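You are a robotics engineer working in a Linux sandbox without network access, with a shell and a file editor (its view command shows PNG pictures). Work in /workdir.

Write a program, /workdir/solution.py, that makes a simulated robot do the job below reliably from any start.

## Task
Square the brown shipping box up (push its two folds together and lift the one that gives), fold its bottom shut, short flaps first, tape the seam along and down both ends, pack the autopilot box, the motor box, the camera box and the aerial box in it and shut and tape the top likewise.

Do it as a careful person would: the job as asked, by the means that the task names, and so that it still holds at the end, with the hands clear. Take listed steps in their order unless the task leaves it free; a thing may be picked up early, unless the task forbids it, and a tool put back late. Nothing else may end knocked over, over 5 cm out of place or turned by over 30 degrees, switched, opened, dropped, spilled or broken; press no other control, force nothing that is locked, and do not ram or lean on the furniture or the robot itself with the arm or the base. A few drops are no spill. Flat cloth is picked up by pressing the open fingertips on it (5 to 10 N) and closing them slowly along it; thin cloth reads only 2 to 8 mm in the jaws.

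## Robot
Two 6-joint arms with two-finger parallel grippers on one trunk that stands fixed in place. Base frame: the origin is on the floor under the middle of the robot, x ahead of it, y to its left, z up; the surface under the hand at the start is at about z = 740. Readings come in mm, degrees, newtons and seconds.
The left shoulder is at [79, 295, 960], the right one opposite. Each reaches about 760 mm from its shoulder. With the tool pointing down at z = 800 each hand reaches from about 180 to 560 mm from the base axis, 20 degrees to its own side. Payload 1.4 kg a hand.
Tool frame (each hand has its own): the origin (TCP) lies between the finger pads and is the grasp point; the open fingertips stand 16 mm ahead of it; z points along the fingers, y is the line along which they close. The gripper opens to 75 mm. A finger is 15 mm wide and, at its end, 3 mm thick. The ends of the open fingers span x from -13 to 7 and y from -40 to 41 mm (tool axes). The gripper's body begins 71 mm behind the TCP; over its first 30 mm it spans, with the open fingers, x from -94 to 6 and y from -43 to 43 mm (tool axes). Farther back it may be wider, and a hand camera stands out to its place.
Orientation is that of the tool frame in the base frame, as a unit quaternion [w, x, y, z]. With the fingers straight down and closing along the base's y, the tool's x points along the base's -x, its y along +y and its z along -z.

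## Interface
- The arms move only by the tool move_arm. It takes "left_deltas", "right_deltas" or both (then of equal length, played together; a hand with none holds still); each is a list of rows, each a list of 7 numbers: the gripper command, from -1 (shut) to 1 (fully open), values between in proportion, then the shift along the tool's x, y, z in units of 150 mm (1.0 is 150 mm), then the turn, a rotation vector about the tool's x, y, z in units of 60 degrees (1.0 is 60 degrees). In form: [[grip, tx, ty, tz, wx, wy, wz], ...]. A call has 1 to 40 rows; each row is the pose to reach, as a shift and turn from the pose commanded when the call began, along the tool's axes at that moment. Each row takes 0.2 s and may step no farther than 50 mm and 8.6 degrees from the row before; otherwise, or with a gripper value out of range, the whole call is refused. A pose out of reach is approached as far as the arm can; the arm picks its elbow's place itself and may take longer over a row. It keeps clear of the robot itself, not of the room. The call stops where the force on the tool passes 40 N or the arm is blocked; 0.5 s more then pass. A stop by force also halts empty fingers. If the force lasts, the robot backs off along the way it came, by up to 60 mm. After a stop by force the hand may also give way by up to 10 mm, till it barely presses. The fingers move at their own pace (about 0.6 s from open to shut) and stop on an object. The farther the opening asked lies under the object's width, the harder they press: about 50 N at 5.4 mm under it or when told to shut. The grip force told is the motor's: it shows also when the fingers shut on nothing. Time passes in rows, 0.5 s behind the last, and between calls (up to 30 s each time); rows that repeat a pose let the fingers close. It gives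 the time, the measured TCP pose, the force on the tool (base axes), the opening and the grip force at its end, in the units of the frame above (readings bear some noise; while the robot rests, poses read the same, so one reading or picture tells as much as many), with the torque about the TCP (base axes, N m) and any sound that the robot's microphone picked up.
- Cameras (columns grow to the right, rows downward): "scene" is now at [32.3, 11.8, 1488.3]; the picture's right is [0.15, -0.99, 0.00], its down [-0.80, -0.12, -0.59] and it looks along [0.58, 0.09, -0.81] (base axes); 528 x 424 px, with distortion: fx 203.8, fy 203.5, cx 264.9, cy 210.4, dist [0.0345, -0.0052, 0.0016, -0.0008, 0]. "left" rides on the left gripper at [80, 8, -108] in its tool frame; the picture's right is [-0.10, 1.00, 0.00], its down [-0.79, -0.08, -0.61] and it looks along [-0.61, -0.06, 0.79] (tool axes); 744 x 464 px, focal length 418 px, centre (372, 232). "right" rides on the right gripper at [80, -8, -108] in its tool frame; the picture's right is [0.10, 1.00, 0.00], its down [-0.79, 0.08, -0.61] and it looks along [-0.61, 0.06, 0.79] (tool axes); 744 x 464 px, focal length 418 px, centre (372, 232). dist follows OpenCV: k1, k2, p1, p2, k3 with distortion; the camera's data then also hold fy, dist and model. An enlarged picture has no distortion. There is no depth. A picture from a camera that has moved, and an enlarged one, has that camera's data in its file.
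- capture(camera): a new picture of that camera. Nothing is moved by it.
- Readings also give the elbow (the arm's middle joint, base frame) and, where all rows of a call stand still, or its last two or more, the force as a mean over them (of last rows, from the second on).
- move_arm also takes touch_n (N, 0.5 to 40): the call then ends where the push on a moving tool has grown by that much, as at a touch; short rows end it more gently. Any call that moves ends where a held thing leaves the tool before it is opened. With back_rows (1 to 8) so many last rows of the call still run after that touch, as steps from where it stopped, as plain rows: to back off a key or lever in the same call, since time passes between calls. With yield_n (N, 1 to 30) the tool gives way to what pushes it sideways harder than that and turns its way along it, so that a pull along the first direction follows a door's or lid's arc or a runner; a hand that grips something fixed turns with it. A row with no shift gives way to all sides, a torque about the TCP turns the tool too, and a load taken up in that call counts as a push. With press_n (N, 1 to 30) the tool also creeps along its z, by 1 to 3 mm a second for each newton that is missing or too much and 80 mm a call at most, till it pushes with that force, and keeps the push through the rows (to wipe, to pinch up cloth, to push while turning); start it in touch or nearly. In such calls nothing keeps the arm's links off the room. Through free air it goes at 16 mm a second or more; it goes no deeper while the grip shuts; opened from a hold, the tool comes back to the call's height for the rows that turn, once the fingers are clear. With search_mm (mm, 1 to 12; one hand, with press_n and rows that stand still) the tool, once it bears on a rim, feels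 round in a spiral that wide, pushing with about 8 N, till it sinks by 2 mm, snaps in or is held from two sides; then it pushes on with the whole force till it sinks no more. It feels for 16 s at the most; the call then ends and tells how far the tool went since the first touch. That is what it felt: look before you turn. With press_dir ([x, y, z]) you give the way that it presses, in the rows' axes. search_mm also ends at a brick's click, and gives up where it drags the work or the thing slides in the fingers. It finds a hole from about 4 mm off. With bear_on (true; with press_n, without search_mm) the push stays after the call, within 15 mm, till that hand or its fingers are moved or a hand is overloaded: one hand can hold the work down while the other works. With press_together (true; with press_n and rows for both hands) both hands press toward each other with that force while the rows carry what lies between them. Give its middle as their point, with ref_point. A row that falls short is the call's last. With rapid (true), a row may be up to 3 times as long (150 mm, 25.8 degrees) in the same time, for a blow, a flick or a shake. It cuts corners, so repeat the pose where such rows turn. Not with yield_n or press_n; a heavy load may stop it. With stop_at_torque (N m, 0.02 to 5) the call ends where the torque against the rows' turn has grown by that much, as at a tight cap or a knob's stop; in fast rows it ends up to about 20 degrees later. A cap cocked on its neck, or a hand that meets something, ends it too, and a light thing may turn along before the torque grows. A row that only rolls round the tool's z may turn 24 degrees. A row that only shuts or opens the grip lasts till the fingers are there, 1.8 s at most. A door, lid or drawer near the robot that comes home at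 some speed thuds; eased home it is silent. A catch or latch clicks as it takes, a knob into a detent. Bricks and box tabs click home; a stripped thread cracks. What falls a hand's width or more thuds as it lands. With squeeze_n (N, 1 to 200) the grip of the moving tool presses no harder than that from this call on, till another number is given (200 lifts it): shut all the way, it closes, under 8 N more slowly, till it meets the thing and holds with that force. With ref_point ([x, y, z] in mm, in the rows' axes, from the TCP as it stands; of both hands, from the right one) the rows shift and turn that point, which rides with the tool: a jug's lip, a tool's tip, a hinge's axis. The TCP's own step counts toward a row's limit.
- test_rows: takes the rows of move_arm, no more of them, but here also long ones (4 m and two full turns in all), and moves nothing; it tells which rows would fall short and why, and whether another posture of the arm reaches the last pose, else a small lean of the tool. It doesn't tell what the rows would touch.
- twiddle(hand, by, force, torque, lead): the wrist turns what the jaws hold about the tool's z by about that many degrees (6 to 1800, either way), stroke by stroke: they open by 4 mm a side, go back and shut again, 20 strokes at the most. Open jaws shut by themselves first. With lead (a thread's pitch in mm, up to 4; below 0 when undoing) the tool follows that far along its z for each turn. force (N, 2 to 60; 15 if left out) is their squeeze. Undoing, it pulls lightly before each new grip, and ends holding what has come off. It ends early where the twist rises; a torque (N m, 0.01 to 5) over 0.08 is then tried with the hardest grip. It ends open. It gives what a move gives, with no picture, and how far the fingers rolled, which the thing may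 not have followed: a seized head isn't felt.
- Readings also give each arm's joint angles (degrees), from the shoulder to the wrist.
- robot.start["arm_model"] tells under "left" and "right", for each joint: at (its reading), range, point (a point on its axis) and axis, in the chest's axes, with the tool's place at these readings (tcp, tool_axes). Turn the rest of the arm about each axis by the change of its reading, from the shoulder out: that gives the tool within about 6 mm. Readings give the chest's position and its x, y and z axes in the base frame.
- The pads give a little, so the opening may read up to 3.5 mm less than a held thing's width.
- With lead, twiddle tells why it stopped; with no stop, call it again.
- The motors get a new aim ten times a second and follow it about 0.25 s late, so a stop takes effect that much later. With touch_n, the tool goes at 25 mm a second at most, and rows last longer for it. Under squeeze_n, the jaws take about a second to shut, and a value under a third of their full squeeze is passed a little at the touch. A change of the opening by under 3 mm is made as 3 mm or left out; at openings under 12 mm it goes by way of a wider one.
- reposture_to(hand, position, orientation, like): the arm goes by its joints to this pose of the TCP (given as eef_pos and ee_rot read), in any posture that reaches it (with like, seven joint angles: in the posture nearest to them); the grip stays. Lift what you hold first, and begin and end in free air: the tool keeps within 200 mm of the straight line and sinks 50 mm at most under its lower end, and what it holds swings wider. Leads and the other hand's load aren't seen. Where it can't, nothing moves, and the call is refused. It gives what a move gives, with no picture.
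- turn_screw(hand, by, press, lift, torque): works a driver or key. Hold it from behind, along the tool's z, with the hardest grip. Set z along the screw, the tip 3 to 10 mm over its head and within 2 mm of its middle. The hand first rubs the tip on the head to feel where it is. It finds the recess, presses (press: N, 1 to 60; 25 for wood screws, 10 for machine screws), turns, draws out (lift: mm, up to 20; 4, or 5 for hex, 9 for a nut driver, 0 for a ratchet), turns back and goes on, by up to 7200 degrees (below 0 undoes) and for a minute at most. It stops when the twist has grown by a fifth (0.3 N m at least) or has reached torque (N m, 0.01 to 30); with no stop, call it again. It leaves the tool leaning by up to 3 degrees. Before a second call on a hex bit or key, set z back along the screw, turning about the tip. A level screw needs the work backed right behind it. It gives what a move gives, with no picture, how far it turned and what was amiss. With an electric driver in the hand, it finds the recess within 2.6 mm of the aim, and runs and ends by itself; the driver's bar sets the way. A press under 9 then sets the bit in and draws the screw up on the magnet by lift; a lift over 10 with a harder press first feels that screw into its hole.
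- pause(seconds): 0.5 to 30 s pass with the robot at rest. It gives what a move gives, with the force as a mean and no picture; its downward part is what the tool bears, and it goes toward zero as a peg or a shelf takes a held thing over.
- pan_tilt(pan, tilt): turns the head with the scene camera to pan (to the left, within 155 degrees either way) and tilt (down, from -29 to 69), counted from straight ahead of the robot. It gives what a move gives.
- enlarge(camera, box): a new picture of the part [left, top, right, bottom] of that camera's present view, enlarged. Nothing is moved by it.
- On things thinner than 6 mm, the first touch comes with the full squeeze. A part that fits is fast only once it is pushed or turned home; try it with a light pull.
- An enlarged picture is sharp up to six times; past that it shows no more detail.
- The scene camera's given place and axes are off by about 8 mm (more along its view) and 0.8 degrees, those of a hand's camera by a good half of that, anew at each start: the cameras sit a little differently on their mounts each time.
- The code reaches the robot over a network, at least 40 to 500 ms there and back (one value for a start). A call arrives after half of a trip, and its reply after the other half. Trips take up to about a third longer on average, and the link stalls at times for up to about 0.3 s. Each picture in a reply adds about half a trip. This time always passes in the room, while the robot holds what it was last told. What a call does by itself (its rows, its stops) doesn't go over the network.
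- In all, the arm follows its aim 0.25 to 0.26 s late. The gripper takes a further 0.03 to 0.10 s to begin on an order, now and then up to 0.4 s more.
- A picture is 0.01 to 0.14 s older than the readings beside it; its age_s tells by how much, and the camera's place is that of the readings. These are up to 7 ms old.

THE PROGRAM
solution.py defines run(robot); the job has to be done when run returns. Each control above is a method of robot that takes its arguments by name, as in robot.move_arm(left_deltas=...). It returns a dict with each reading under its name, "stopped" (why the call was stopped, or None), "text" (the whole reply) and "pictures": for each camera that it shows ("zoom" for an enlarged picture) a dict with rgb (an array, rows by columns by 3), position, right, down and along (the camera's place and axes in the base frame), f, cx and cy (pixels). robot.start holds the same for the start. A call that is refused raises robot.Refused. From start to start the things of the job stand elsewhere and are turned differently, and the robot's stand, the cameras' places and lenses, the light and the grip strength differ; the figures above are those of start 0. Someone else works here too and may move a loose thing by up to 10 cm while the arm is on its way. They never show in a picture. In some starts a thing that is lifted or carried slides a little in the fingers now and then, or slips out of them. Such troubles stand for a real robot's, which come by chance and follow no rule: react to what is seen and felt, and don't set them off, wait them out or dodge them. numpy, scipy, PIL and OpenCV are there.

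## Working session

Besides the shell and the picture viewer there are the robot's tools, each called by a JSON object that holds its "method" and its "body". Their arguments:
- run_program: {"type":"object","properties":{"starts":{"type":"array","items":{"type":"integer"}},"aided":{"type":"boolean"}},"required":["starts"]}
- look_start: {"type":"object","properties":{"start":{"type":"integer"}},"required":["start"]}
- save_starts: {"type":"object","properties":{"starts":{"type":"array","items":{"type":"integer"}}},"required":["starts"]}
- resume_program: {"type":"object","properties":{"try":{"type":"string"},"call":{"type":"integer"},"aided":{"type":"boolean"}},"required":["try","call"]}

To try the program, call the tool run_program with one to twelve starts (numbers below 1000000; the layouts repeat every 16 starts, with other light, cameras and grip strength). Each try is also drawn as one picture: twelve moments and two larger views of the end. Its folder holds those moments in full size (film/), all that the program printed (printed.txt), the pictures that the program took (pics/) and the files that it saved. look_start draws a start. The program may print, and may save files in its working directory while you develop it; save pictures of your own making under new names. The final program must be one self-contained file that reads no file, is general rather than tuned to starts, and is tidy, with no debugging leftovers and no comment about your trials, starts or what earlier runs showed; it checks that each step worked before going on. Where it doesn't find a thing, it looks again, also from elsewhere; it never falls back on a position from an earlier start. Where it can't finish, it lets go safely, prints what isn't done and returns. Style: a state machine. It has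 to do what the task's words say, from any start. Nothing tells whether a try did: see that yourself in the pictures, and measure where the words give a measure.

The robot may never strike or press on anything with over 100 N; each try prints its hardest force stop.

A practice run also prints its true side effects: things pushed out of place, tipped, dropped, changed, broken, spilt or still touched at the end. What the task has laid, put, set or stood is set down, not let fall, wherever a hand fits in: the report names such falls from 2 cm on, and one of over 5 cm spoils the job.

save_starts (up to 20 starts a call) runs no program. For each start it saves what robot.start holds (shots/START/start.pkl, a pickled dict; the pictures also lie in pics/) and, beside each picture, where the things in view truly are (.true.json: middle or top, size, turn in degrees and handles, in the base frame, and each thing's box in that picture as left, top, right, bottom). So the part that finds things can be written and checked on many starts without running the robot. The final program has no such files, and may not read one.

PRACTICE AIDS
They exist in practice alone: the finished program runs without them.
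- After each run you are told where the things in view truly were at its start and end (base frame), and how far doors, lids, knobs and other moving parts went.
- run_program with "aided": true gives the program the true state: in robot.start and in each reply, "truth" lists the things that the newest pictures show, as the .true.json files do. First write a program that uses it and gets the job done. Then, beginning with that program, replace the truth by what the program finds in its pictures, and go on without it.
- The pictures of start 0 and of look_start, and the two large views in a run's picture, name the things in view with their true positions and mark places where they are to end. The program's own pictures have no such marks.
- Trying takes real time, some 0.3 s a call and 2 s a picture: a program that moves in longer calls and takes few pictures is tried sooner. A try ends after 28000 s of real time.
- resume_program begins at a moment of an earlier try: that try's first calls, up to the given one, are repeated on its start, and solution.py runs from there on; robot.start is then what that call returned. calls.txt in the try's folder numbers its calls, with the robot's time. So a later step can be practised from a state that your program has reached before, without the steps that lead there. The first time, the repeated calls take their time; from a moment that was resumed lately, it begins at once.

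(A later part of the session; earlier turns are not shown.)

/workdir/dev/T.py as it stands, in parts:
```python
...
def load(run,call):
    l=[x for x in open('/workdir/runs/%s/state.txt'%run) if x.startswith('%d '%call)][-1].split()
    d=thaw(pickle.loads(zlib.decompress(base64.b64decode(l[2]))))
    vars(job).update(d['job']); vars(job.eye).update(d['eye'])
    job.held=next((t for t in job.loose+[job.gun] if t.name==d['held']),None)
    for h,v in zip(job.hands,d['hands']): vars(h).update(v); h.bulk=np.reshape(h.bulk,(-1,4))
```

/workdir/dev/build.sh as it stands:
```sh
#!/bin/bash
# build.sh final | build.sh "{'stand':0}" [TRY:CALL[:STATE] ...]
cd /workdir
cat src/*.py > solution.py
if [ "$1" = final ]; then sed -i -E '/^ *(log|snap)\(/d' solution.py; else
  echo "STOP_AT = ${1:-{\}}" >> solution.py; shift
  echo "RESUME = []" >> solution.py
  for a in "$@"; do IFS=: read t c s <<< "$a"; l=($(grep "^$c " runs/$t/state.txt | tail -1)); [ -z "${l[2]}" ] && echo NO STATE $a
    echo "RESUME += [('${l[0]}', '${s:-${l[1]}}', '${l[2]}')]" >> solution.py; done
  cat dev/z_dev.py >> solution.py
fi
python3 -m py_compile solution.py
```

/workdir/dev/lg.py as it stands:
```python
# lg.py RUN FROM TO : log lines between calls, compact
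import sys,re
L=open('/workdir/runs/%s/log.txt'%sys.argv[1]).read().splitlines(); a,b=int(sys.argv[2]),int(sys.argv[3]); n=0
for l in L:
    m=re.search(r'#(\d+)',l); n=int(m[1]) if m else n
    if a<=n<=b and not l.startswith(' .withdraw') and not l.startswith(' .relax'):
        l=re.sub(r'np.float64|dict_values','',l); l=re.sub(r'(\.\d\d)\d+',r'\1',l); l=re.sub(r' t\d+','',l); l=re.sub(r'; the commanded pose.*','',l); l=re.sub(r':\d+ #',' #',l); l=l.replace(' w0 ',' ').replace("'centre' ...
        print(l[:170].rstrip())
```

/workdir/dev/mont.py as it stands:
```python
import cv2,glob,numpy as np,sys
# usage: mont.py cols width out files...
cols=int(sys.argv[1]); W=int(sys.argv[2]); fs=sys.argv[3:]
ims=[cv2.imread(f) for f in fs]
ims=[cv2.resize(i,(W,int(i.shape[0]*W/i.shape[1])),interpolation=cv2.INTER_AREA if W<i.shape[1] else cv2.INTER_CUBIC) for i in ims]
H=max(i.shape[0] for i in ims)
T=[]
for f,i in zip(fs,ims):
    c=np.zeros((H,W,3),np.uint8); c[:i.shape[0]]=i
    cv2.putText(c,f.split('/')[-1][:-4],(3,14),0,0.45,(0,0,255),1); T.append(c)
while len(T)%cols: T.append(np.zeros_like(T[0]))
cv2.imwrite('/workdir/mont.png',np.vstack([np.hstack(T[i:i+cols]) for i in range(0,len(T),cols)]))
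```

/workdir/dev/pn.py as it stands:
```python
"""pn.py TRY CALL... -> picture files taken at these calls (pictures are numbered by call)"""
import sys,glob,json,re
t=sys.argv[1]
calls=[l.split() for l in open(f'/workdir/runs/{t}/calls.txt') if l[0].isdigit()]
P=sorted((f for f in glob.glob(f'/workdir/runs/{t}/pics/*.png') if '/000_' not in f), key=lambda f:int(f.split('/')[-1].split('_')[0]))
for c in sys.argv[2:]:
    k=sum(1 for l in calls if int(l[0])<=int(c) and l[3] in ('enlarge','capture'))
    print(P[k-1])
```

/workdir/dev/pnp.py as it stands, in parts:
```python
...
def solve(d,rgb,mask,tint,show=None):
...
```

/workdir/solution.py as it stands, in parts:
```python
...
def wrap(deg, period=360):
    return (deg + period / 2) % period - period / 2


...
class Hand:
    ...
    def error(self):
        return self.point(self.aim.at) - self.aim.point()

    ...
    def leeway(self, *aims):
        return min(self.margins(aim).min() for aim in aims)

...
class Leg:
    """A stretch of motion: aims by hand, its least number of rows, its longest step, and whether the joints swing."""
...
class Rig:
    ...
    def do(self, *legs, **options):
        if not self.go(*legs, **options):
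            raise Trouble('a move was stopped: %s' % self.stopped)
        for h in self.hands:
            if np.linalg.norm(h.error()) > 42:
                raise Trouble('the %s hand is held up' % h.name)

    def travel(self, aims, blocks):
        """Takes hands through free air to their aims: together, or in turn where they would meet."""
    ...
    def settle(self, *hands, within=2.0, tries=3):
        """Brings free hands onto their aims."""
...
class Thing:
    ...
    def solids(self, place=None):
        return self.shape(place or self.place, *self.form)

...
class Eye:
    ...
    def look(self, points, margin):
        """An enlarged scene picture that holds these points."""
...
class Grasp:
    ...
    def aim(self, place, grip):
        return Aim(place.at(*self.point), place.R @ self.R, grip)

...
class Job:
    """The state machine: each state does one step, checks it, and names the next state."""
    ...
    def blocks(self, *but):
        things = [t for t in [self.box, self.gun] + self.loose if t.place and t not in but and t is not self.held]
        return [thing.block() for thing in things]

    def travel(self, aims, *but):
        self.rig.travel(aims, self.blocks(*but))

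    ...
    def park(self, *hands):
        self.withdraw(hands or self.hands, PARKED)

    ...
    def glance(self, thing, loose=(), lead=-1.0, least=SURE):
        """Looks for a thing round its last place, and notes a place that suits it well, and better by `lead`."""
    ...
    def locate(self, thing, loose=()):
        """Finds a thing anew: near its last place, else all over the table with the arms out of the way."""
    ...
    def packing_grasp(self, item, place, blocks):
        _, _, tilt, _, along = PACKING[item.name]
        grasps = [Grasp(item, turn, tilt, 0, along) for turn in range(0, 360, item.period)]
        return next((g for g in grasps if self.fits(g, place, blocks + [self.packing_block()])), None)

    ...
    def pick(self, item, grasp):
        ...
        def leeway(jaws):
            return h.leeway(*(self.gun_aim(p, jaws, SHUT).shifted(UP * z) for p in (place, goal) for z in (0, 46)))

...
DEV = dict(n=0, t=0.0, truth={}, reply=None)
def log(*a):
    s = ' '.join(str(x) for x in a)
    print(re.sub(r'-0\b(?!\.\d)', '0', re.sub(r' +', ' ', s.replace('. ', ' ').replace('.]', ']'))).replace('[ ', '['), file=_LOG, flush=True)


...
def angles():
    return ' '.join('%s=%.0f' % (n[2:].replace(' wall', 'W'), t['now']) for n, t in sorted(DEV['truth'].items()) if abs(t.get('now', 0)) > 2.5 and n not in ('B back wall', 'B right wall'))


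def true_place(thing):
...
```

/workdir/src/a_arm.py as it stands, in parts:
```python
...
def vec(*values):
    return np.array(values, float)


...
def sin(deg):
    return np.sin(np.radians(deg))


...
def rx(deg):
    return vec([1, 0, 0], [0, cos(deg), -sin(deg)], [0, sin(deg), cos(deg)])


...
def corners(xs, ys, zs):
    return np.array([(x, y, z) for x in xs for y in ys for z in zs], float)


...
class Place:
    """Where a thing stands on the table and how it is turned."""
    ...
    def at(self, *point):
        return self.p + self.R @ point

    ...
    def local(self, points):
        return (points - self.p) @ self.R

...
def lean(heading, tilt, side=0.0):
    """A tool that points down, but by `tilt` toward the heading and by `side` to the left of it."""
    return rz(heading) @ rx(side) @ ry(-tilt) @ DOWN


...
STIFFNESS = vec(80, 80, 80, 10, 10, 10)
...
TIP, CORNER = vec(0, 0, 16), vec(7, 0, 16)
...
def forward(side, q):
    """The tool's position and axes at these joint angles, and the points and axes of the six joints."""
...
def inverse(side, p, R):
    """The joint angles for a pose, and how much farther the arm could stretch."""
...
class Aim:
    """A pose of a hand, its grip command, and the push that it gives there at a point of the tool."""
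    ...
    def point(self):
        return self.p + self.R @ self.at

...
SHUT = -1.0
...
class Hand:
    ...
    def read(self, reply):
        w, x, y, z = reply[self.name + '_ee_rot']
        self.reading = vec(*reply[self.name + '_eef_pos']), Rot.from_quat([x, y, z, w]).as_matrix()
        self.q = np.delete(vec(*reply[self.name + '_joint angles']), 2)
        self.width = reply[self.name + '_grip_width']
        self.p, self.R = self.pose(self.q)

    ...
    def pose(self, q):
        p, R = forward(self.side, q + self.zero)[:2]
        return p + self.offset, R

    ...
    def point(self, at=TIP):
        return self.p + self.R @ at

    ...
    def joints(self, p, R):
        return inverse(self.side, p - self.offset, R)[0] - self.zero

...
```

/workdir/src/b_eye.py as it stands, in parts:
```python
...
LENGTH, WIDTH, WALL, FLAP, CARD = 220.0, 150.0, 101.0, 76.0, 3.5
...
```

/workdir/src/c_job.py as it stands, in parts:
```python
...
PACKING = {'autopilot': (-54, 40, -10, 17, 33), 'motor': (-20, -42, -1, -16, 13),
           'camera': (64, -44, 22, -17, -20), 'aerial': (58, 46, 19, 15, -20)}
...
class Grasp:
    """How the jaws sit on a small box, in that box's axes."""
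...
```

```bash
cd /workdir && cat src/b_eye.py
```

```text
# ---------------------------------------------------------------- the things of the job

LENGTH, WIDTH, WALL, FLAP, CARD = 220.0, 150.0, 101.0, 76.0, 3.5
ITEMS = {'autopilot': ('blue', (95, 54, 30)), 'motor': ('red', (53, 53, 40)),
         'camera': ('yellow', (65, 45, 35)), 'aerial': ('green', (85, 36, 30))}
ROLL, HANDLE, ROLLER = vec(37, 8, 0), vec(-45, -17, 0), vec(142, -51, 0)
GUN_MIDDLE = 29.0


def tube(place, shear, far):
    """The box on a long wall, whose middle is the place: its end walls raised by `shear`, its far flaps `far` long."""
    lower = corners((-LENGTH / 2, LENGTH / 2), (2 - WALL / 2 - FLAP, WALL / 2 + far - 2), (1,))
    return [place.all(np.r_[lower, lower + (WIDTH * cos(shear), 0, WIDTH * sin(shear) + CARD)])]


def carton(place, rim, short=0.0, right=0.0, left=0.0):
    """The box standing with its rim at this height, its short and its two long upper flaps turned in by these angles."""
    u, v, flap = LENGTH / 2, WIDTH / 2, FLAP - 2
    solids = [corners((-u, u), (-v, v), (0, rim))]
    for s, long in ((1, left), (-1, right)):
        solids.append(np.r_[corners((s * u,), (4 - v, v - 4), (rim - CARD,)),
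                            corners((s * (u - flap * sin(short)),), (4 - v, v - 4), (rim - CARD + flap * cos(short),))])
        solids.append(np.r_[corners((4 - u, u - 4), (s * v,), (rim,)),
                            corners((4 - u, u - 4), (s * (v - flap * sin(long)),), (rim + flap * cos(long),))])
    return [place.all(solid) for solid in solids]


def cuboid(place, length, width, height):
    return [place.all(corners((-length / 2, length / 2), (-width / 2, width / 2), (0, height)))]


def gun(place):
    roll = [ROLL + (54.5 * cos(a), 54.5 * sin(a), z) for a in range(0, 360, 20) for z in (5, 53)]
    return [place.all(np.array(roll)), place.all(corners((-153, -23), (-28, -6), (4, 36)))]


class Thing:
    """A thing on the table, whose outline is shape(place, *form).

    Its misses count the tries to take it from where it lies. Its doubt holds the forms that it may have since it was touched."""

    def __init__(self, name, colour, shape, form=(), *other_forms):
        self.name, self.colour, self.shape, self.form, self.forms = name, colour, shape, form, (form,) + other_forms
        self.place, self.misses, self.doubt = None, 0, ()

    @property
    def period(self):
        """The turn after which it looks the same."""
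        if self.shape is cuboid and self.form[0] == self.form[1]:
            return 90
        return 180 if self.shape in (cuboid, carton) else 360

    def tipped(self):
        return self.form != self.forms[0]

    def solids(self, place=None):
        return self.shape(place or self.place, *self.form)

    def block(self, place=None):
        return Block(place or self.place, self.solids(place))

    def footprint(self, place, finger_room):
        """Points all over the ground that a small box takes up, with room for the fingers."""
        sizes = self.form[0] + finger_room * 0.7, self.form[1] + finger_room * 2
        return place.all(corners(*(np.linspace(-size / 2, size / 2, 6) for size in sizes), (1,)))

    def reform(self, index, value):
        self.form = self.form[:index] + (value,) + self.form[index + 1:]


def small_box(name):
    """A small box that lies flat. If it falls, it may come to stand on a side or an end."""
    colour, (length, width, height) = ITEMS[name]
    standing = {form for form in ((length, height, width), (width, height, length)) if form[2] > height + 8}
    return Thing(name, colour, cuboid, (length, width, height), *sorted(standing))


# ---------------------------------------------------------------- pictures

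def tints(rgb):
    """Redness, yellowness and lightness of each pixel, as logarithms."""
    logs = np.log(cv2.GaussianBlur(np.asarray(rgb, np.float32), (0, 0), 0.8) + 6)
    return np.dstack([logs[..., 0] - logs[..., 1], logs[..., 1] - logs[..., 2], logs.mean(axis=2)])


def grown(mask, pixels):
    return cv2.distanceTransform(np.uint8(~mask), cv2.DIST_L2, 5) <= pixels


def opened(mask, pixels):
    """The parts of a mask into which a disc of this radius fits."""
    return grown(~grown(~mask, pixels), pixels)


def hulls(mask, pixels):
    """The convex hulls of a mask's patches, taking together those that lie within twice this distance."""
    count, labels = cv2.connectedComponents(np.uint8(grown(mask, pixels)))
    filled = np.zeros(mask.shape, np.uint8)
    for patch in range(1, count):
        cv2.fillConvexPoly(filled, cv2.convexHull(cv2.findNonZero(np.uint8(mask & (labels == patch)))), 1)
    return filled > 0


def table_tint(picture):
    """The commonest light colour where a picture looks at the middle of the table."""
    view = View(picture, 0)
    spots = np.int32(view.pixels(corners(range(330, 720, 14), range(-680, 400, 14), (TABLE,))))
    spots = spots[np.all((spots >= 0) & (spots < view.light.shape[::-1]), axis=1)]
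    pixels = tints(picture['rgb'])[spots[:, 1], spots[:, 0]]
    pixels = pixels[(pixels[:, 2] > 4.2) & (pixels[:, 1] > 0.03)]
    if not len(pixels):
        raise Trouble('the table is not to be seen')
    alike = np.linalg.norm(pixels[:, None, :2] - pixels[:, :2], axis=2) < 0.04
    return np.median(pixels[alike[alike.sum(axis=1).argmax()]], axis=0)


class View:
    """An undistorted picture with its camera's place, and its pixels sorted by colour."""

    def __init__(self, picture, table, shift=(0, 0, 0), twist=np.eye(3)):
        self.origin = vec(*picture['position']) + shift
        self.axes = twist @ np.column_stack([picture['right'], picture['down'], picture['along']])
        self.f, self.centre = picture['f'], vec(picture['cx'], picture['cy'])
        red, yellow, self.light = np.moveaxis(tints(picture['rgb']) - table, 2, 0)
        self.warmth, self.hidden = red + yellow, np.zeros(red.shape, bool)
        self.colour = {'blue': yellow < -0.45, 'green': (red < -0.35) & (yellow > -0.45),
                       'red': (red > 0.4) & (yellow < 0.2), 'yellow': (yellow > 0.55) & (red < 0.19),
                       'orange': (yellow > 0.38) & (red > 0.19),
                       'brown': (self.warmth > 0.14) & (red > 0.04) & (red < 0.4) & (yellow > 0.02) & (yellow < 0.38),
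                       'beige': (np.hypot(red, yellow) < 0.1) & (self.light > -0.7)}
        self.tinge = {'blue': yellow < -0.3, 'green': (red - 0.35 * yellow < -0.17) & (yellow > -0.25),
                      'red': (red - 0.6 * yellow > 0.23) & (yellow < 0.2), 'yellow': (yellow > 0.32) & (red < yellow / 2.2)}
        self.colour['dark'] = (self.light < -0.6) & (np.abs(self.warmth + 0.15) < 0.25)

    def pixels(self, points):
        seen = (points - self.origin) @ self.axes
        return self.centre + self.f * seen[..., :2] / np.maximum(seen[..., 2:], 20.0)

    def on_level(self, pixel, z):
        ray = self.axes @ np.r_[(pixel - self.centre) / self.f, 1]
        return self.origin + ray * (z - self.origin[2]) / ray[2]

    def scale(self, point):
        """Pixels to a millimetre at a point."""
        return self.f / max((point - self.origin) @ self.axes[:, 2], 20.0)

    def sample(self, image, points):
        where = self.pixels(points).astype(np.float32)
        return cv2.remap(image.astype(np.float32), where[..., 0], where[..., 1], cv2.INTER_LINEAR)

    def cover(self, solids):
        mask = np.zeros(self.light.shape, np.uint8)
        for solid in solids:
            cv2.fillConvexPoly(mask, cv2.convexHull(np.int32(self.pixels(solid) * 16)), 1, shift=4)
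        return mask

    def hide_arms(self, hands):
        mask = self.hidden.astype(np.uint8)
        for h in hands:
            joints = forward(h.side, h.q + h.zero)[2][1:5] + h.offset
            for a, b, radius in zip(joints, joints[1:], (62, 56, 45)):
                ends = [tuple(int(v) for v in self.pixels(p)) for p in (a, b)]
                cv2.line(mask, *ends, 1, int(2 * radius * max(self.scale(a), self.scale(b))))
        self.hidden = mask > 0

    def hide(self, solids, margin):
        size = 2 * int(margin * self.scale(solids[0][0])) + 1
        self.hidden = self.hidden | (cv2.dilate(self.cover(solids), np.ones((size, size), np.uint8)) > 0)

    def any(self, *colours):
        return np.any([self.colour[c] for c in colours], axis=0)

    def votes(self, colour, scale):
        """For each pixel, how far it speaks for (up to 1) or against (down to -1) a thing of this colour."""
        if colour == 'brown':
            votes = np.where(self.any('brown', 'orange'), 1.0, np.where(self.any('dark', *self.tinge), 0.0, -1.0))
        elif colour == 'orange':
            votes = np.where(self.any('orange', 'red'), 1.0, np.where(self.any('dark'), 0.0, -1.0))
        else:
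            own = opened(self.tinge[colour] & ~self.hidden, 1) & grown(opened(self.any(colour), 1), 25 * scale)
            label = (self.warmth < -0.13) & ~own
            label &= grown(own, 14 * scale) & ~grown(opened(label, 11 * scale), 3 * scale)
            votes = np.where(label, 0.7, -0.3)
            votes = np.where(self.any('beige', *(c for c in self.tinge if c != colour)), -1.0, votes)
            votes = np.where(self.any('dark'), 0.0, votes)
            votes = np.where(hulls(own, 6 * scale), 1.0, votes)
        return (votes * ~self.hidden).astype(np.float32)

    def fit(self, votes, shape, guess, steps):
        """The numbers for which the outline of shape(*numbers) takes in the most votes, by a pattern search."""
        def score(numbers):
            mask = self.cover(shape(*numbers))
            return cv2.mean(votes, mask)[0] * cv2.countNonZero(mask)

        best = vec(*guess)
        top, moves = score(best), [move for move in np.diag(vec(*steps)) if move.any()]
        moves += [a + s * b for i, a in enumerate(moves) for b in moves[:i] for s in (1, -1)]
        for size in (1, 0.5, 0.25, 0.12, 0.06):
            for _ in range(15):
                before = top
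                for trial in (s * size * move for move in moves for s in (1, -1)):
                    value = score(best + trial)
                    if value > top:
                        best, top = best + trial, value
                if top == before:
                    break
        return best, top

    def agreement(self, votes, solids):
        """How well an outline suits the votes, from 0 to 1: full inside, empty just outside, and mostly in sight."""
        inside = self.cover(solids)
        rim = int(2 * max(3, 8 * self.scale(solids[0].mean(axis=0))) + 1)
        around = cv2.dilate(inside, np.ones((rim, rim), np.uint8)) > inside
        inner = (inside > 0) & ~(cv2.erode(inside, np.ones((rim, rim), np.uint8)) > 0)
        good = np.sum(votes[inner] > 0) + np.sum(votes[around] < 0)
        bad = np.sum(votes[inner] < -0.5) + np.sum(votes[around] > 0)
        return good / max(good + bad, 0.4 * (inner.sum() + around.sum()), 1)

    def find(self, thing, seeds, loose=()):
        """The best fit of a thing from these places, with steps `loose` for its form: (agreement, place, form)."""
        def shape(x, y, yaw, *form):
            return thing.shape(Place(x, y, yaw), *form)

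        if not seeds:
            return 0.0, None, None
        votes = self.votes(thing.colour, self.scale(seeds[0].p))
        steps = (14, 14, 8) + (loose or (0,) * len(thing.form))
        fits = [self.fit(votes, shape, (s.x, s.y, s.yaw, *form), steps) for s, form in product(seeds, thing.doubt or [thing.form])]
        best = max(fits, key=lambda fit: fit[1] * (1.11 if tuple(fit[0][3:]) == thing.forms[0] and thing.doubt else 1))[0]
        return self.agreement(votes, shape(*best)), Place(*best[:3]), tuple(best[3:])

    def blobs(self, colour, z, least):
        """The middles, at height z, of the patches of a colour that are over `least` mm2, largest first."""
        mask = cv2.morphologyEx((self.colour[colour] & ~self.hidden).astype(np.uint8), cv2.MORPH_CLOSE, np.ones((3, 3)))
        _, _, stats, middles = cv2.connectedComponentsWithStats(mask)
        points = [self.on_level(m, z) for m in middles[1:]]
        found = [(area / self.scale(p) ** 2, p) for area, p in zip(stats[1:, cv2.CC_STAT_AREA], points)]
        found.sort(key=lambda blob: -blob[0])
        return [p for area, p in found if area > least and 130 < p[0] < 850 and abs(p[1]) < 850]

    def patches(self, mask):
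        """The outlines of a mask's larger patches, as they would lie on the table."""
        outlines = cv2.findContours(mask.astype(np.uint8), cv2.RETR_EXTERNAL, cv2.CHAIN_APPROX_SIMPLE)[0]
        return [np.array([self.on_level(pixel, TABLE) for pixel in cv2.convexHull(outline)[:, 0]])
                for outline in outlines if 25 < cv2.contourArea(outline) < 1500]

    def fingertip(self, hand):
        """The pixel where the shut fingers of a hand end, or None."""
        tip, along = hand.point(), hand.R[:, 2]
        guess, scale = self.pixels(tip), self.scale(tip)
        ahead = unit(self.pixels(tip + along) - guess)
        grey = ((self.light < -0.45) & (self.warmth < 0.0) & (self.warmth > -0.5)).astype(np.uint8)
        labels = cv2.connectedComponents(cv2.morphologyEx(grey, cv2.MORPH_OPEN, np.ones((2, 2))))[1]
        root = labels[self.cover([hand.p + corners((-40, 0), (-12, 12), (-70, -45)) @ hand.R.T]) > 0]
        if not root.any():
            return None
        spots = np.argwhere(labels == np.bincount(root[root > 0]).argmax())[:, ::-1] - 0.5
        spots = spots[np.linalg.norm(spots - guess, axis=1) < 62 * scale]
        if len(spots) < 50:
            return None
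        reach = spots @ ahead
        end = spots[reach > reach.max() - 2.0 * scale]
        pointed = np.ptp(end @ (ahead[1], -ahead[0])) < 20 * scale and np.linalg.norm(end.mean(axis=0) - guess) < 48 * scale
        return end.mean(axis=0) + ahead * scale if pointed else None


USUAL_ERRORS = np.r_[5, 5, 6, 0.5, 0.5, 0.5, [0.6, 0.7, 0.7, 3, 2.3, 1.8, 2, 3, 2] * 2]


class Eye:
    """Takes pictures, and corrects the scene camera's place by where it has seen the fingertips."""

    def __init__(self, robot, hands):
        self.robot, self.hands = robot, hands
        self.shift, self.twist, self.tints, self.whole = np.zeros(3), np.eye(3), {}, None

    def turn(self, pan, tilt):
        """Turns the head to where it stays, and learns how the table looks to the cameras."""
        self.robot.pan_tilt(pan=pan, tilt=tilt)
        pictures = {camera: self.robot.capture(camera=camera)['pictures'][camera] for camera in ('scene', 'left')}
        self.tints = self.tints or {camera: table_tint(picture) for camera, picture in pictures.items()}
        self.whole = View(pictures['scene'], self.tints['scene'])

    def look(self, points, margin):
        """An enlarged scene picture that holds these points."""
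        spots = self.whole.pixels(np.atleast_2d(points))
        size = vec(*self.whole.light.shape[::-1])
        room = margin * self.whole.scale(np.atleast_2d(points).mean(axis=0))
        half = size * min(np.max((np.ptp(spots, axis=0) / 2 + room) / size), 0.5)
        middle = np.clip((spots.min(axis=0) + spots.max(axis=0)) / 2, half, size - half)
        reply = self.robot.enlarge(camera='scene', box=[int(v) for v in np.r_[middle - half, middle + half]])
        view = View(reply['pictures']['zoom'], self.tints['scene'], self.shift, self.twist)
        view.hide_arms(self.hands)
        return view

    def from_hand(self, hand):
        picture = self.robot.capture(camera=hand.name)['pictures'][hand.name]
        twist, lens = hand.R @ hand.reading[1].T, vec(*picture['position'])
        return View(picture, self.tints[hand.name], hand.p + twist @ (lens - hand.reading[0]) - lens, twist)

    def calibrate(self, sightings):
        """Fits the errors of the camera's place and of the arms' joints to sightings (view, hand, joint angles, pixel).

        An arm's readings are taken to be nearly right where its tool points down, straight ahead of the shoulder."""
        def arm(x, hand):
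            zero, rest = np.split(x[6:].reshape(2, 9)[self.hands.index(hand)], [6])
            ahead = vec(400, 300 * hand.side, 800)
            return zero, rest + ahead - forward(hand.side, inverse(hand.side, ahead, DOWN)[0] + zero)[0]

        def misses(x):
            twist, arms = Rot.from_rotvec(np.radians(x[3:6])).as_matrix(), {h: arm(x, h) for h in self.hands}
            errors = []
            for view, hand, q, pixel in sightings:
                p, R = forward(hand.side, q + arms[hand][0])[:2]
                seen = (p + R @ (1, 2 * hand.side, 15) + arms[hand][1] - view.origin - x[:3]) @ twist @ view.axes
                errors.append((seen[:2] - (pixel - view.centre) * seen[2] / view.f) / 1.5)
            return np.r_[np.ravel([e / (1 + e @ e / 4) ** 0.3 for e in errors]), x / USUAL_ERRORS]

        x = least_squares(misses, np.zeros(24)).x
        self.shift, self.twist = x[:3], Rot.from_rotvec(np.radians(x[3:6])).as_matrix()
        for hand in self.hands:
            hand.adjust(*arm(x, hand))
```

View /workdir/mont.png

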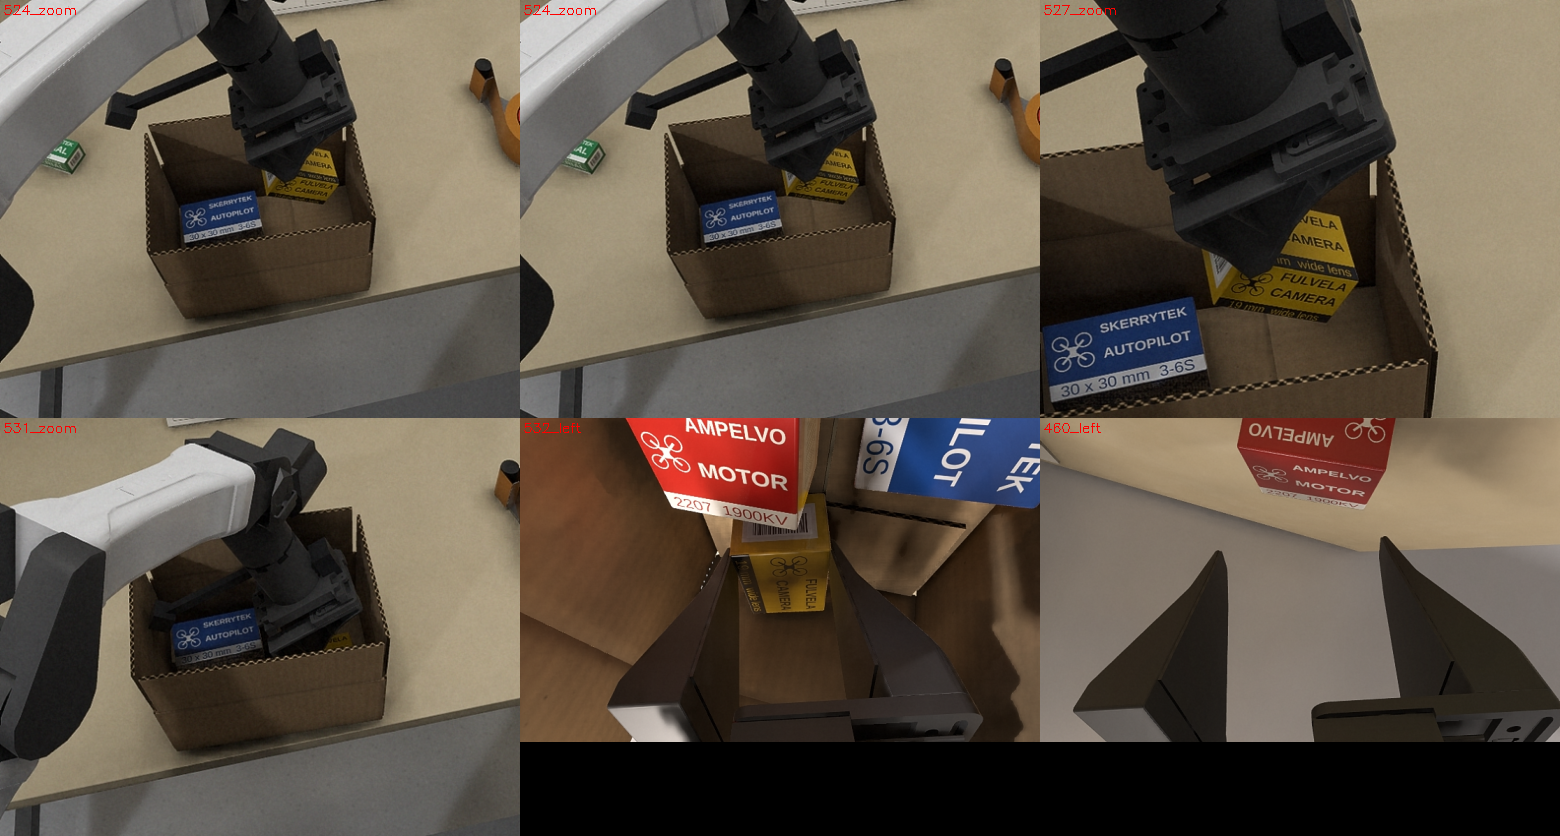

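```bash
cd /workdir && for r in 203 208 212 32; do python3 dev/lg.py 093_start$r 380 600 | grep -A1 -B1 "snap #[0-9]* in" | grep "\.pack" | awk 'NR%2==1' | cut -c1-100; echo; done; python3 dev/mont.py 2 700 $(python3 dev/pn.py 093_start32 404 405 458 459 | tr '\n' ' ')
```

```text
 .pack #489 L[431 17 771] e[6 -7 13] r2 F[-1 2 2] w53
 .pack #522 L[377 -7 781] e[15 -12 16] r4 F[0 -1 4] w49
 .pack #541 L[363 -52 768] e[4 -4 7] r1 F[-1 0 2] w44
 .pack #562 L[446 -51 765] e[4 -2 9] r1 F[-1 1 3] w35

 .pack #399 L[433 39 772] e[8 -7 14] r3 F[-1 1 3] w54
 .pack #454 L[380 11 782] e[15 -10 17] r4 F[-1 1 3] w54
 .pack #474 L[369 -27 768] e[5 -2 8] r1 F[-2 1 2] w45
 .pack #509 L[448 -20 761] e[2 0 5] r1 F[1 0 2] w35

 .pack #394 L[448 40 773] e[9 -7 15] r3 F[0 -2 3] w53
 .pack #423 L[368 10 781] e[15 -12 16] r5 F[-1 1 2] w49
 .pack #444 L[359 -29 770] e[1 1 10] r1 F[-1 1 3] w45
 .pack #467 L[443 -24 762] e[2 -1 6] r0 F[1 1 5] w35

 .pack #403 L[429 36 772] e[8 -7 14] r3 F[-2 2 2] w53
 .pack #457 L[370 9 781] e[14 -9 16] r4 F[0 1 2] w54
 .pack #480 L[381 -41 781] e[0 1 21] r2 F[0 1 7] w44
 .pack #503 L[362 -47 767] e[6 -5 7] r1 F[2 -2 1] w45
 .pack #535 L[442 -40 760] e[1 -1 5] r1 F[-1 2 3] w35
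```

View /workdir/mont.png

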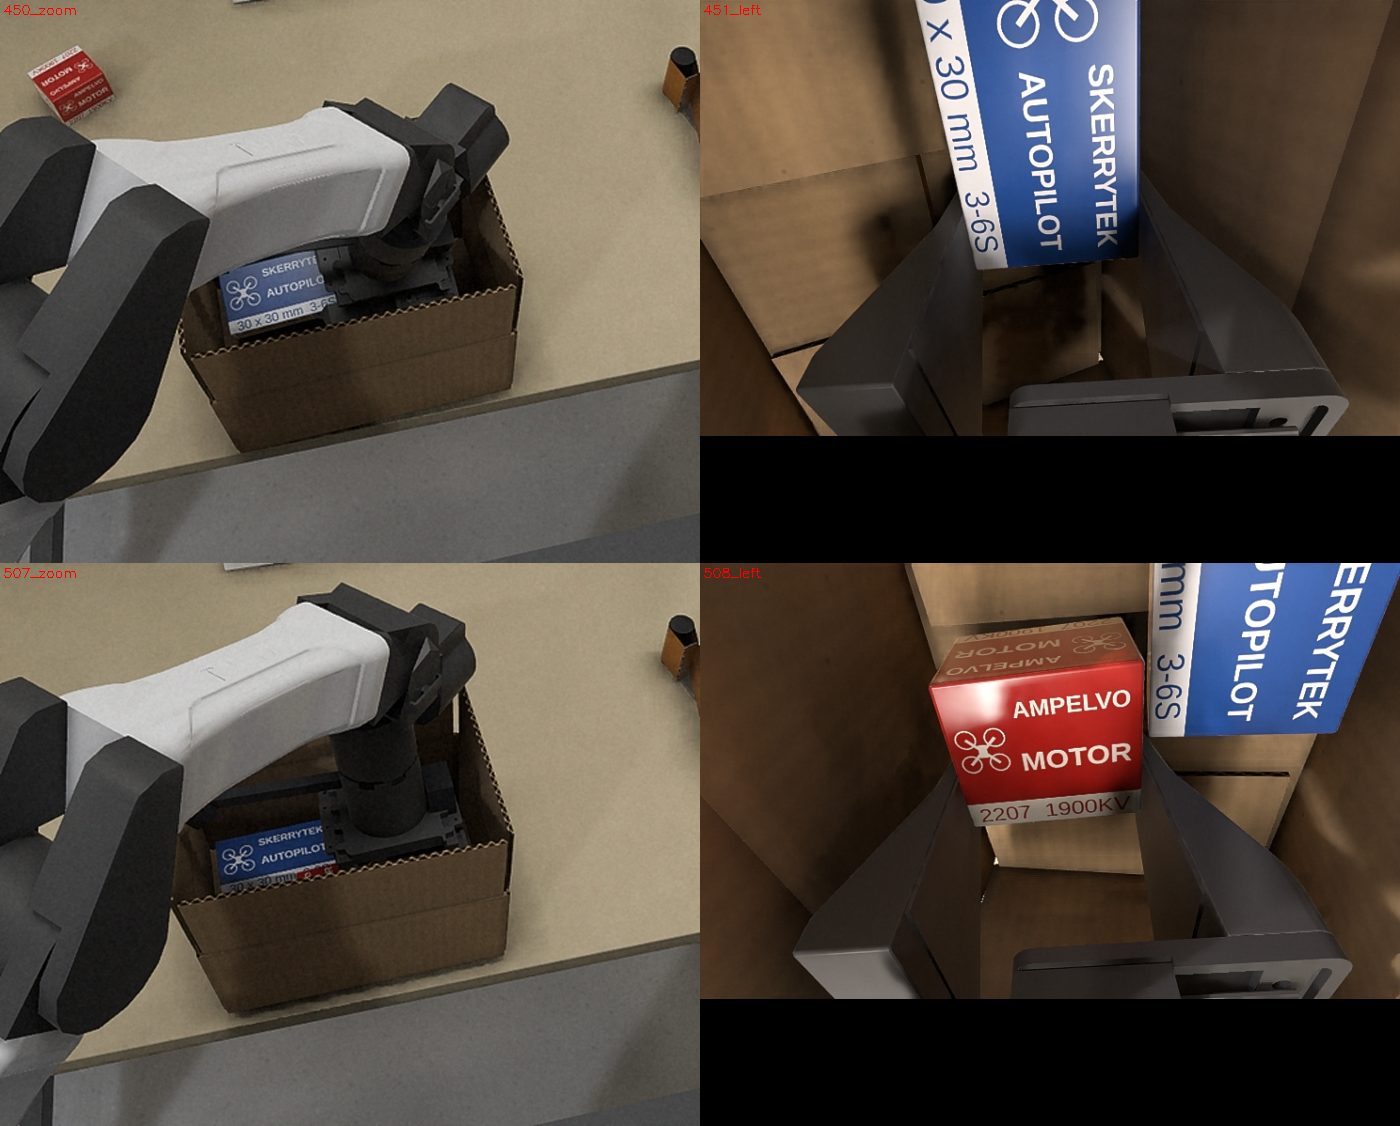

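```bash
cd /workdir && cat dev/S.py dev/T.py dev/P.py | head -70; grep -h -B1 "snap #[0-9]* in" runs/093_start32/log.txt | cut -c1-330 | head -8; head -c 600 runs/093_start32/calls.txt; grep -n "^45[5-8] " runs/093_start32/calls.txt | cut -c1-300
```

```text
import glob,pickle,json
exec(''.join(open(f).read() for f in sorted(glob.glob('/workdir/src/*.py'))))
np.set_printoptions(precision=0,suppress=True,linewidth=200)
class _R:
    start=pickle.load(open('/workdir/shots/3/start.pkl','rb'))
job=Job(_R()); L,R=job.hands
def lw(h,a): return '%s%s%.0f'%(h.name[0],h.joints(a.p,a.R),h.leeway(a))
exec(open('/workdir/dev/P.py').read())
import base64,zlib
_s=open('/workdir/dev/z_dev.py').read()
exec(_s[_s.index('def thaw'):_s.index('def dump')])
def load(run,call):
    l=[x for x in open('/workdir/runs/%s/state.txt'%run) if x.startswith('%d '%call)][-1].split()
    d=thaw(pickle.loads(zlib.decompress(base64.b64decode(l[2]))))
    vars(job).update(d['job']); vars(job.eye).update(d['eye'])
    job.held=next((t for t in job.loose+[job.gun] if t.name==d['held']),None)
    for h,v in zip(job.hands,d['hands']): vars(h).update(v); h.bulk=np.reshape(h.bulk,(-1,4))
exec(open('/workdir/dev/S.py').read())
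from PIL import Image
np.set_printoptions(precision=1)
def pic(f):
    d=json.load(open(f[:-4]+'.json')); d['rgb']=np.array(Image.open(f).convert('RGB')); return d
def draw(v,d,solids,out='/workdir/mont.png'):
    im=d['rgb'].copy()
    for s in solids: cv2.polylines(im,[cv2.convexHull(np.int32(v.pixels(s)))],True,(255,0,255),1)
    Image.fromarray(im).save(out)
 .pack:1916 #403 t703 L[429 36 772] e[8 -7 14] r3 F[-2 2 2] w53 
 snap #404 in back_b=90 front_b=90 leftW=88 left_b=90 right_b=90 {'centre': [467.0, 15.0, 794.0], 'yaw': -88.0, 'tilt': 89}
--
 .pack:1916 #457 t810 L[370 9 781] e[14 -9 16] r4 F[0 1 2] w54 
 snap #458 in back_b=90 front_b=90 leftW=88 left_b=90 right_b=90 {'centre': [476.0, 13.0, 794.0], 'yaw': -89.0, 'tilt': 87}
--
 .pack:1916 #480 t852 L[381 -41 781] e[0 1 21] r2 F[0 1 7] w44 
 snap #481 in back_b=90 front_b=90 leftW=88 left_b=90 right_b=90 {'centre': [477.0, -2.0, 792.0], 'yaw': -93.0, 'tilt': 90}
1 1.4 s pan_tilt
2 1.7 s capture
3 2.2 s capture
4 6.3 s move_arm
5 6.6 s enlarge
6 7.2 s enlarge
7 9.3 s move_arm
8 9.7 s enlarge
9 10.2 s enlarge
10 13.3 s move_arm
11 13.7 s enlarge
12 14.2 s enlarge
13 17.7 s move_arm
14 18.0 s enlarge
15 18.6 s enlarge
16 20.9 s move_arm
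17 21.2 s enlarge
18 21.8 s enlarge
19 25.6 s move_arm
20 26.0 s enlarge
21 26.4 s enlarge
22 29.8 s move_arm
23 30.1 s enlarge
24 30.6 s enlarge
25 32.9 s move_arm
26 33.3 s enlarge
27 33.8 s enlarge
28 40.6 s move_arm
29 41.7 s move_arm
30 42.0 s enlarge
31 43.0 s enlarge
32 43.5 s enlarge
33 44.2 s enlarge
34 44.8 s en455:455 806.7 s move_arm
456:456 807.8 s move_arm
457:457 810.0 s move_arm
458:458 810.3 s enlarge
```

```bash
cd /workdir && cat > /tmp/a.py <<'E'
exec(open('/workdir/dev/T.py').read())
import subprocess
def reading(f):
    d=json.load(open(f[:-4]+'.json'))
    A=np.column_stack([d['right'],d['down'],d['along']])
    s=pickle.load(open('/workdir/shots/3/start.pkl','rb')); p0=s['pictures']['left']
    w,x,y,z=s['left_ee_rot']; R0=Rot.from_quat([x,y,z,w]).as_matrix()
    C=R0.T@np.column_stack([p0['right'],p0['down'],p0['along']]); l=R0.T@(vec(*p0['position'])-s['left_eef_pos'])
    Rr=A@C.T; return vec(*d['position'])-Rr@l, Rr
for name,state,call,box,shift in (('autopilot',386,405,Place(382,6,-86),vec(2.7,.8,0)),('motor',439,459,Place(393,12,-88),vec(-1.7,0,0))):
    load('093_start32',state); h=job.left
    f=subprocess.check_output(['python3','dev/pn.py','093_start32',str(call)]).decode().strip()
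    p,Rr=reading(f); q=inverse(1,p,Rr)[0]; P,RR=h.pose(q)
    item=next(t for t in job.loose if t.name==name); u,v,tilt,side,along=PACKING[name]; g=Grasp(item,0,tilt,0,along)
    if name=='autopilot': box=Place(387,18,-86)
    turn=box.R@rx(side); mid=box.at(u,v,2*CARD-3+item.form[1]/2*abs(sin(side)))
    a=Aim(mid-shift+turn@(along,0,g.point[2]),turn@lean(0,tilt),SHUT)
    qa=h.joints(a.p,a.R); print(name,'tip err',P+RR@TIP-a.point(),'dq',q-qa,'tau',np.round(np.radians(q-qa)*STIFFNESS,2).tolist())
    _,_,pts,axes=forward(1,q+h.zero); pts=pts+h.offset
    tau=np.radians(q-qa)*STIFFNESS
    J=np.c_[np.cross(axes,(P-pts)/1000),axes]; w=np.linalg.solve(J,tau); print(' wrench at TCP (box axes) F',w[:3]@box.R,'T Nmm',w[3:]@box.R*1000)
    print(' tcp',box.local(P),'lens',box.local(P+RR@(80,8,-108)),'wrist',box.local(pts[3]),'swivel',box.local(pts[4]))
    for c in corners((-94,6),(-43,43),(-71,-101)): print('   body',c,box.local(P+RR@c))
E
python3 /tmp/a.py
```

```text
autopilot tip err [ 8.9 -8.5 14.4] dq [ 0.1 -2.   0.2 -1.5  0.3 -0.3] tau [0.1, -2.78, 0.22, -0.26, 0.05, -0.05]
 wrench at TCP (box axes) F [-10.7  -8.    4.3] T Nmm [ 1839.8 -2746.3 -1567.2]
 tcp [-11.9  38.5  47.3] lens [-76.7   6.7 161. ] wrist [ 47.7 -19.1 270.8] swivel [ 54.1 -13.6 197.3]
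   body [-94. -43. -71.] [ 91.1 -20.5  87.7]
   body [ -94.  -43. -101.] [ 95.1 -30.3 115.8]
   body [-94.  43. -71.] [ 90.5  60.7 116.1]
   body [ -94.   43. -101.] [ 94.6  50.9 144.2]
   body [  6. -43. -71.] [ -8.  -25.6 100.2]
   body [   6.  -43. -101.] [ -3.9 -35.4 128.3]
   body [  6.  43. -71.] [ -8.6  55.6 128.7]
   body [   6.   43. -101.] [ -4.5  45.8 156.7]
motor tip err [14.5 -8.4 15.8] dq [-0.6 -2.2 -0.6 -1.2 -0.3 -0.8] tau [-0.77, -3.13, -0.81, -0.21, -0.06, -0.14]
 wrench at TCP (box axes) F [-7.9 -6.1  4.6] T Nmm [ 1857.  -2195.1   120.1]
 tcp [  1.1 -18.6  56.1] lens [-82.6  14.7 156.1] wrist [ 46.3  27.  292.8] swivel [ 39.   19.3 219.6]
   body [-94. -43. -71.] [ 91.7 -44.9 138.7]
   body [ -94.  -43. -101.] [ 90.6 -38.  167.9]
   body [-94.  43. -71.] [ 93.2  38.8 119. ]
   body [ -94.   43. -101.] [ 92.1  45.7 148.2]
   body [  6. -43. -71.] [ -8.2 -44.  134.8]
   body [   6.  -43. -101.] [ -9.3 -37.1 163.9]
   body [  6.  43. -71.] [ -6.7  39.7 115. ]
   body [   6.   43. -101.] [ -7.8  46.6 144.2]
```

```bash
cd /workdir && python3 - <<'E'
from PIL import Image, ImageEnhance
import glob,subprocess
fs=['runs/093_start32/pics/507_zoom.png','runs/093_start32/pics/450_zoom.png']
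fs+=subprocess.check_output('python3 dev/pn.py 093_start212 395 424',shell=True).decode().split()
out=Image.new('RGB',(1600,1200))
for i,f in enumerate(fs):
    im=Image.open(f).convert('RGB'); W,H=im.size
    im=im.crop((int(W*.2),int(H*.1),int(W*.8),int(H*.66))).resize((800,600),Image.LANCZOS).point(lambda v:255*(v/255)**.55)
    out.paste(im,(i%2*800,i//2*600))
out.save('mont.png')
E
```

```text
(no output)
```

View /workdir/mont.png

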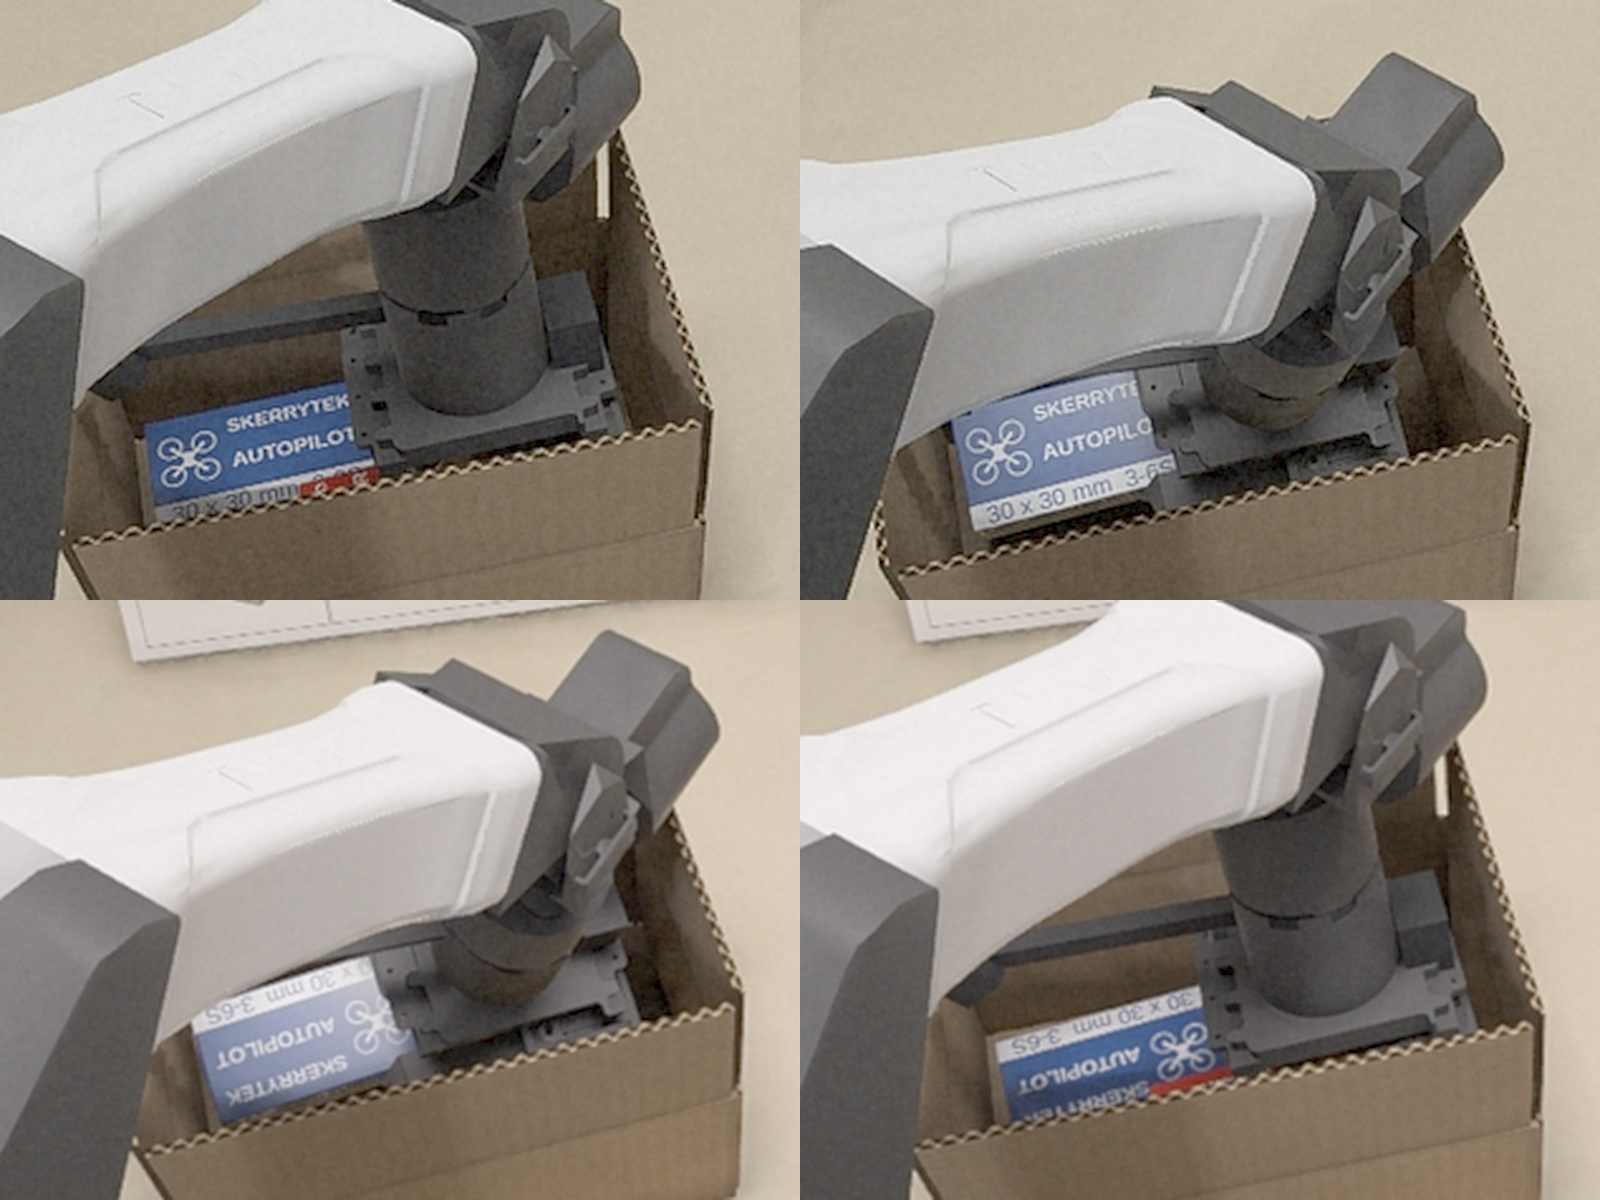

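```bash
cd /workdir && cat dev/x.sh; sed -n 1,12p dev/x92.py; sed -n '/^def run/,$p' dev/z_dev.py
```

```text
#!/bin/bash
cd /workdir; dev/build.sh "{}"; cat $1 >> solution.py; python3 -m py_compile solution.py
def run(robot):
    job = Job(Counted(robot)); instrument(job); h, rig = job.left, job.rig
    job.calibrate(); job.survey()
    while job.clear() == 'clear': pass
    side = job.gun.place.y > -540 if False else VARIANT(robot)
    for item in job.loose:
        try:
            job.park(h); job.locate(item)
            blocks, done = job.blocks(item), False
            spots = list(islice(job.spots(item, [job.box.block()]), 200))
            L_, W_, H_ = item.form
            for turn, tilt in product(range(0, 360, item.period), (0, 15, -15) if side else (30, 42, 50)):
def run(robot):
    job = Job(Counted(robot)); state = 'calibrate'
    if robot.start.get('clock', 0) > 1:
        R = [(r, thaw(pickle.loads(zlib.decompress(base64.b64decode(r[2]))))) for r in RESUME]
        r, d = min(R, key=lambda r: sum(np.linalg.norm(v['reading'][0] - h.reading[0]) for h, v in zip(job.hands, r[1]['hands'])))
        DEV['n'], state = int(r[0]), r[1]
        vars(job).update(d['job']); vars(job.eye).update(d['eye'])
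        job.held = next((t for t in job.loose + [job.gun, job.box] if t.name == d['held']), None)
        for h, v in zip(job.hands, d['hands']): vars(h).update(v); h.bulk = np.reshape(h.bulk, (-1, 4))
        job.eye.tints.setdefault('left', job.eye.tints['scene']); job.eye.turn(*HEAD)
        if not isinstance(job.taping, dict): job.taping = {'bottom': job.taping, 'top': Place(450, -115, -36)}
        for k, v in vars(Job(robot)).items(): vars(job).setdefault(k, v)
        for t in job.loose + [job.gun, job.box]:
            if 'forms' not in vars(t): t.forms = small_box(t.name).forms if t.name in ITEMS else (t.form,); t.doubt = t.forms if t.name in ITEMS else ()
    instrument(job)
    job.run(state)
    log('== end #%d t%.0f' % (DEV['n'], DEV['t']))
```

```bash
cd /workdir && cat > dev/x94.py <<'E'
def probe(self):
    h, rig, item = self.left, self.rig, self.loose[0]
    self.park()
    place = self.locate(self.box)
    grasp = self.packing_grasp(item, self.locate(item), self.blocks(item))
    self.pick(item, grasp)
    for u, v, tilt, side, along in ((-54, 40, -10, 17, 33), (-44, 30, -10, 17, 33), (-54, 10, -10, 0, 33), (-64, 30, -10, 17, 33)):
        def over(share, up):
            turn = place.R @ rx(side * share)
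            middle = place.at(u - 8 * np.sign(u) * (1 - share), v * share, 2 * CARD + up + item.form[1] / 2 * abs(sin(side * share)))
            return Aim(middle - shift + turn @ (along, 0, grasp.point[2]), turn @ lean(0, max(tilt, (up - 140) / 3)), SHUT)
        shift = np.zeros(3)
        self.travel({h: over(0.3, 195)})
        rig.settle(h)
        self.glance(self.box); place = true_place(self.box) or self.box.place
        place = Place(place.x, place.y, wrap(place.yaw + 90, 180) - 90)
        way = [over(0.3, 188), over(0.45, 125), over(1, 58)]
        rig.do(*(Leg({h: aim}, step=18) for aim in way))
        rig.settle(h, tries=1)
        log('VAR', u, v, tilt, side, 'bias', h.bias)
        for up in (44, 32, 24, 16, 8, -3):
            rig.do(Leg({h: over(1, up)}, step=8))
            self.eye.look(np.concatenate(self.box.solids()), 60)
            T = DEV['truth']; t = T.get(item.name + ' box'); b = T.get('B'); i = T.get('B inside')
            log('UP', up, 'e', np.round(h.error() @ place.R), 'dq', h.q - h.joints(h.aim.p, h.aim.R), 'lead', h.lead[1:4], 'lee %.0f' % h.leeway(h.aim), 'item', t and (np.round(place.local(vec(*t['centre']))), t.get('tilt')), 'B', b and (np.round(place.local(vec(*b['centre']))), b.get('tilt')), angles())
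        rig.robot.capture(camera='left')
        rig.do(*(Leg({h: aim}, step=18) for aim in way[::-1]))
    return None
Job.pack = probe
E
dev/build.sh "{'!':0}" 093_start32:386 && cat dev/x94.py >> solution.py && python3 -m py_compile solution.py
```

```text
(no output)
```

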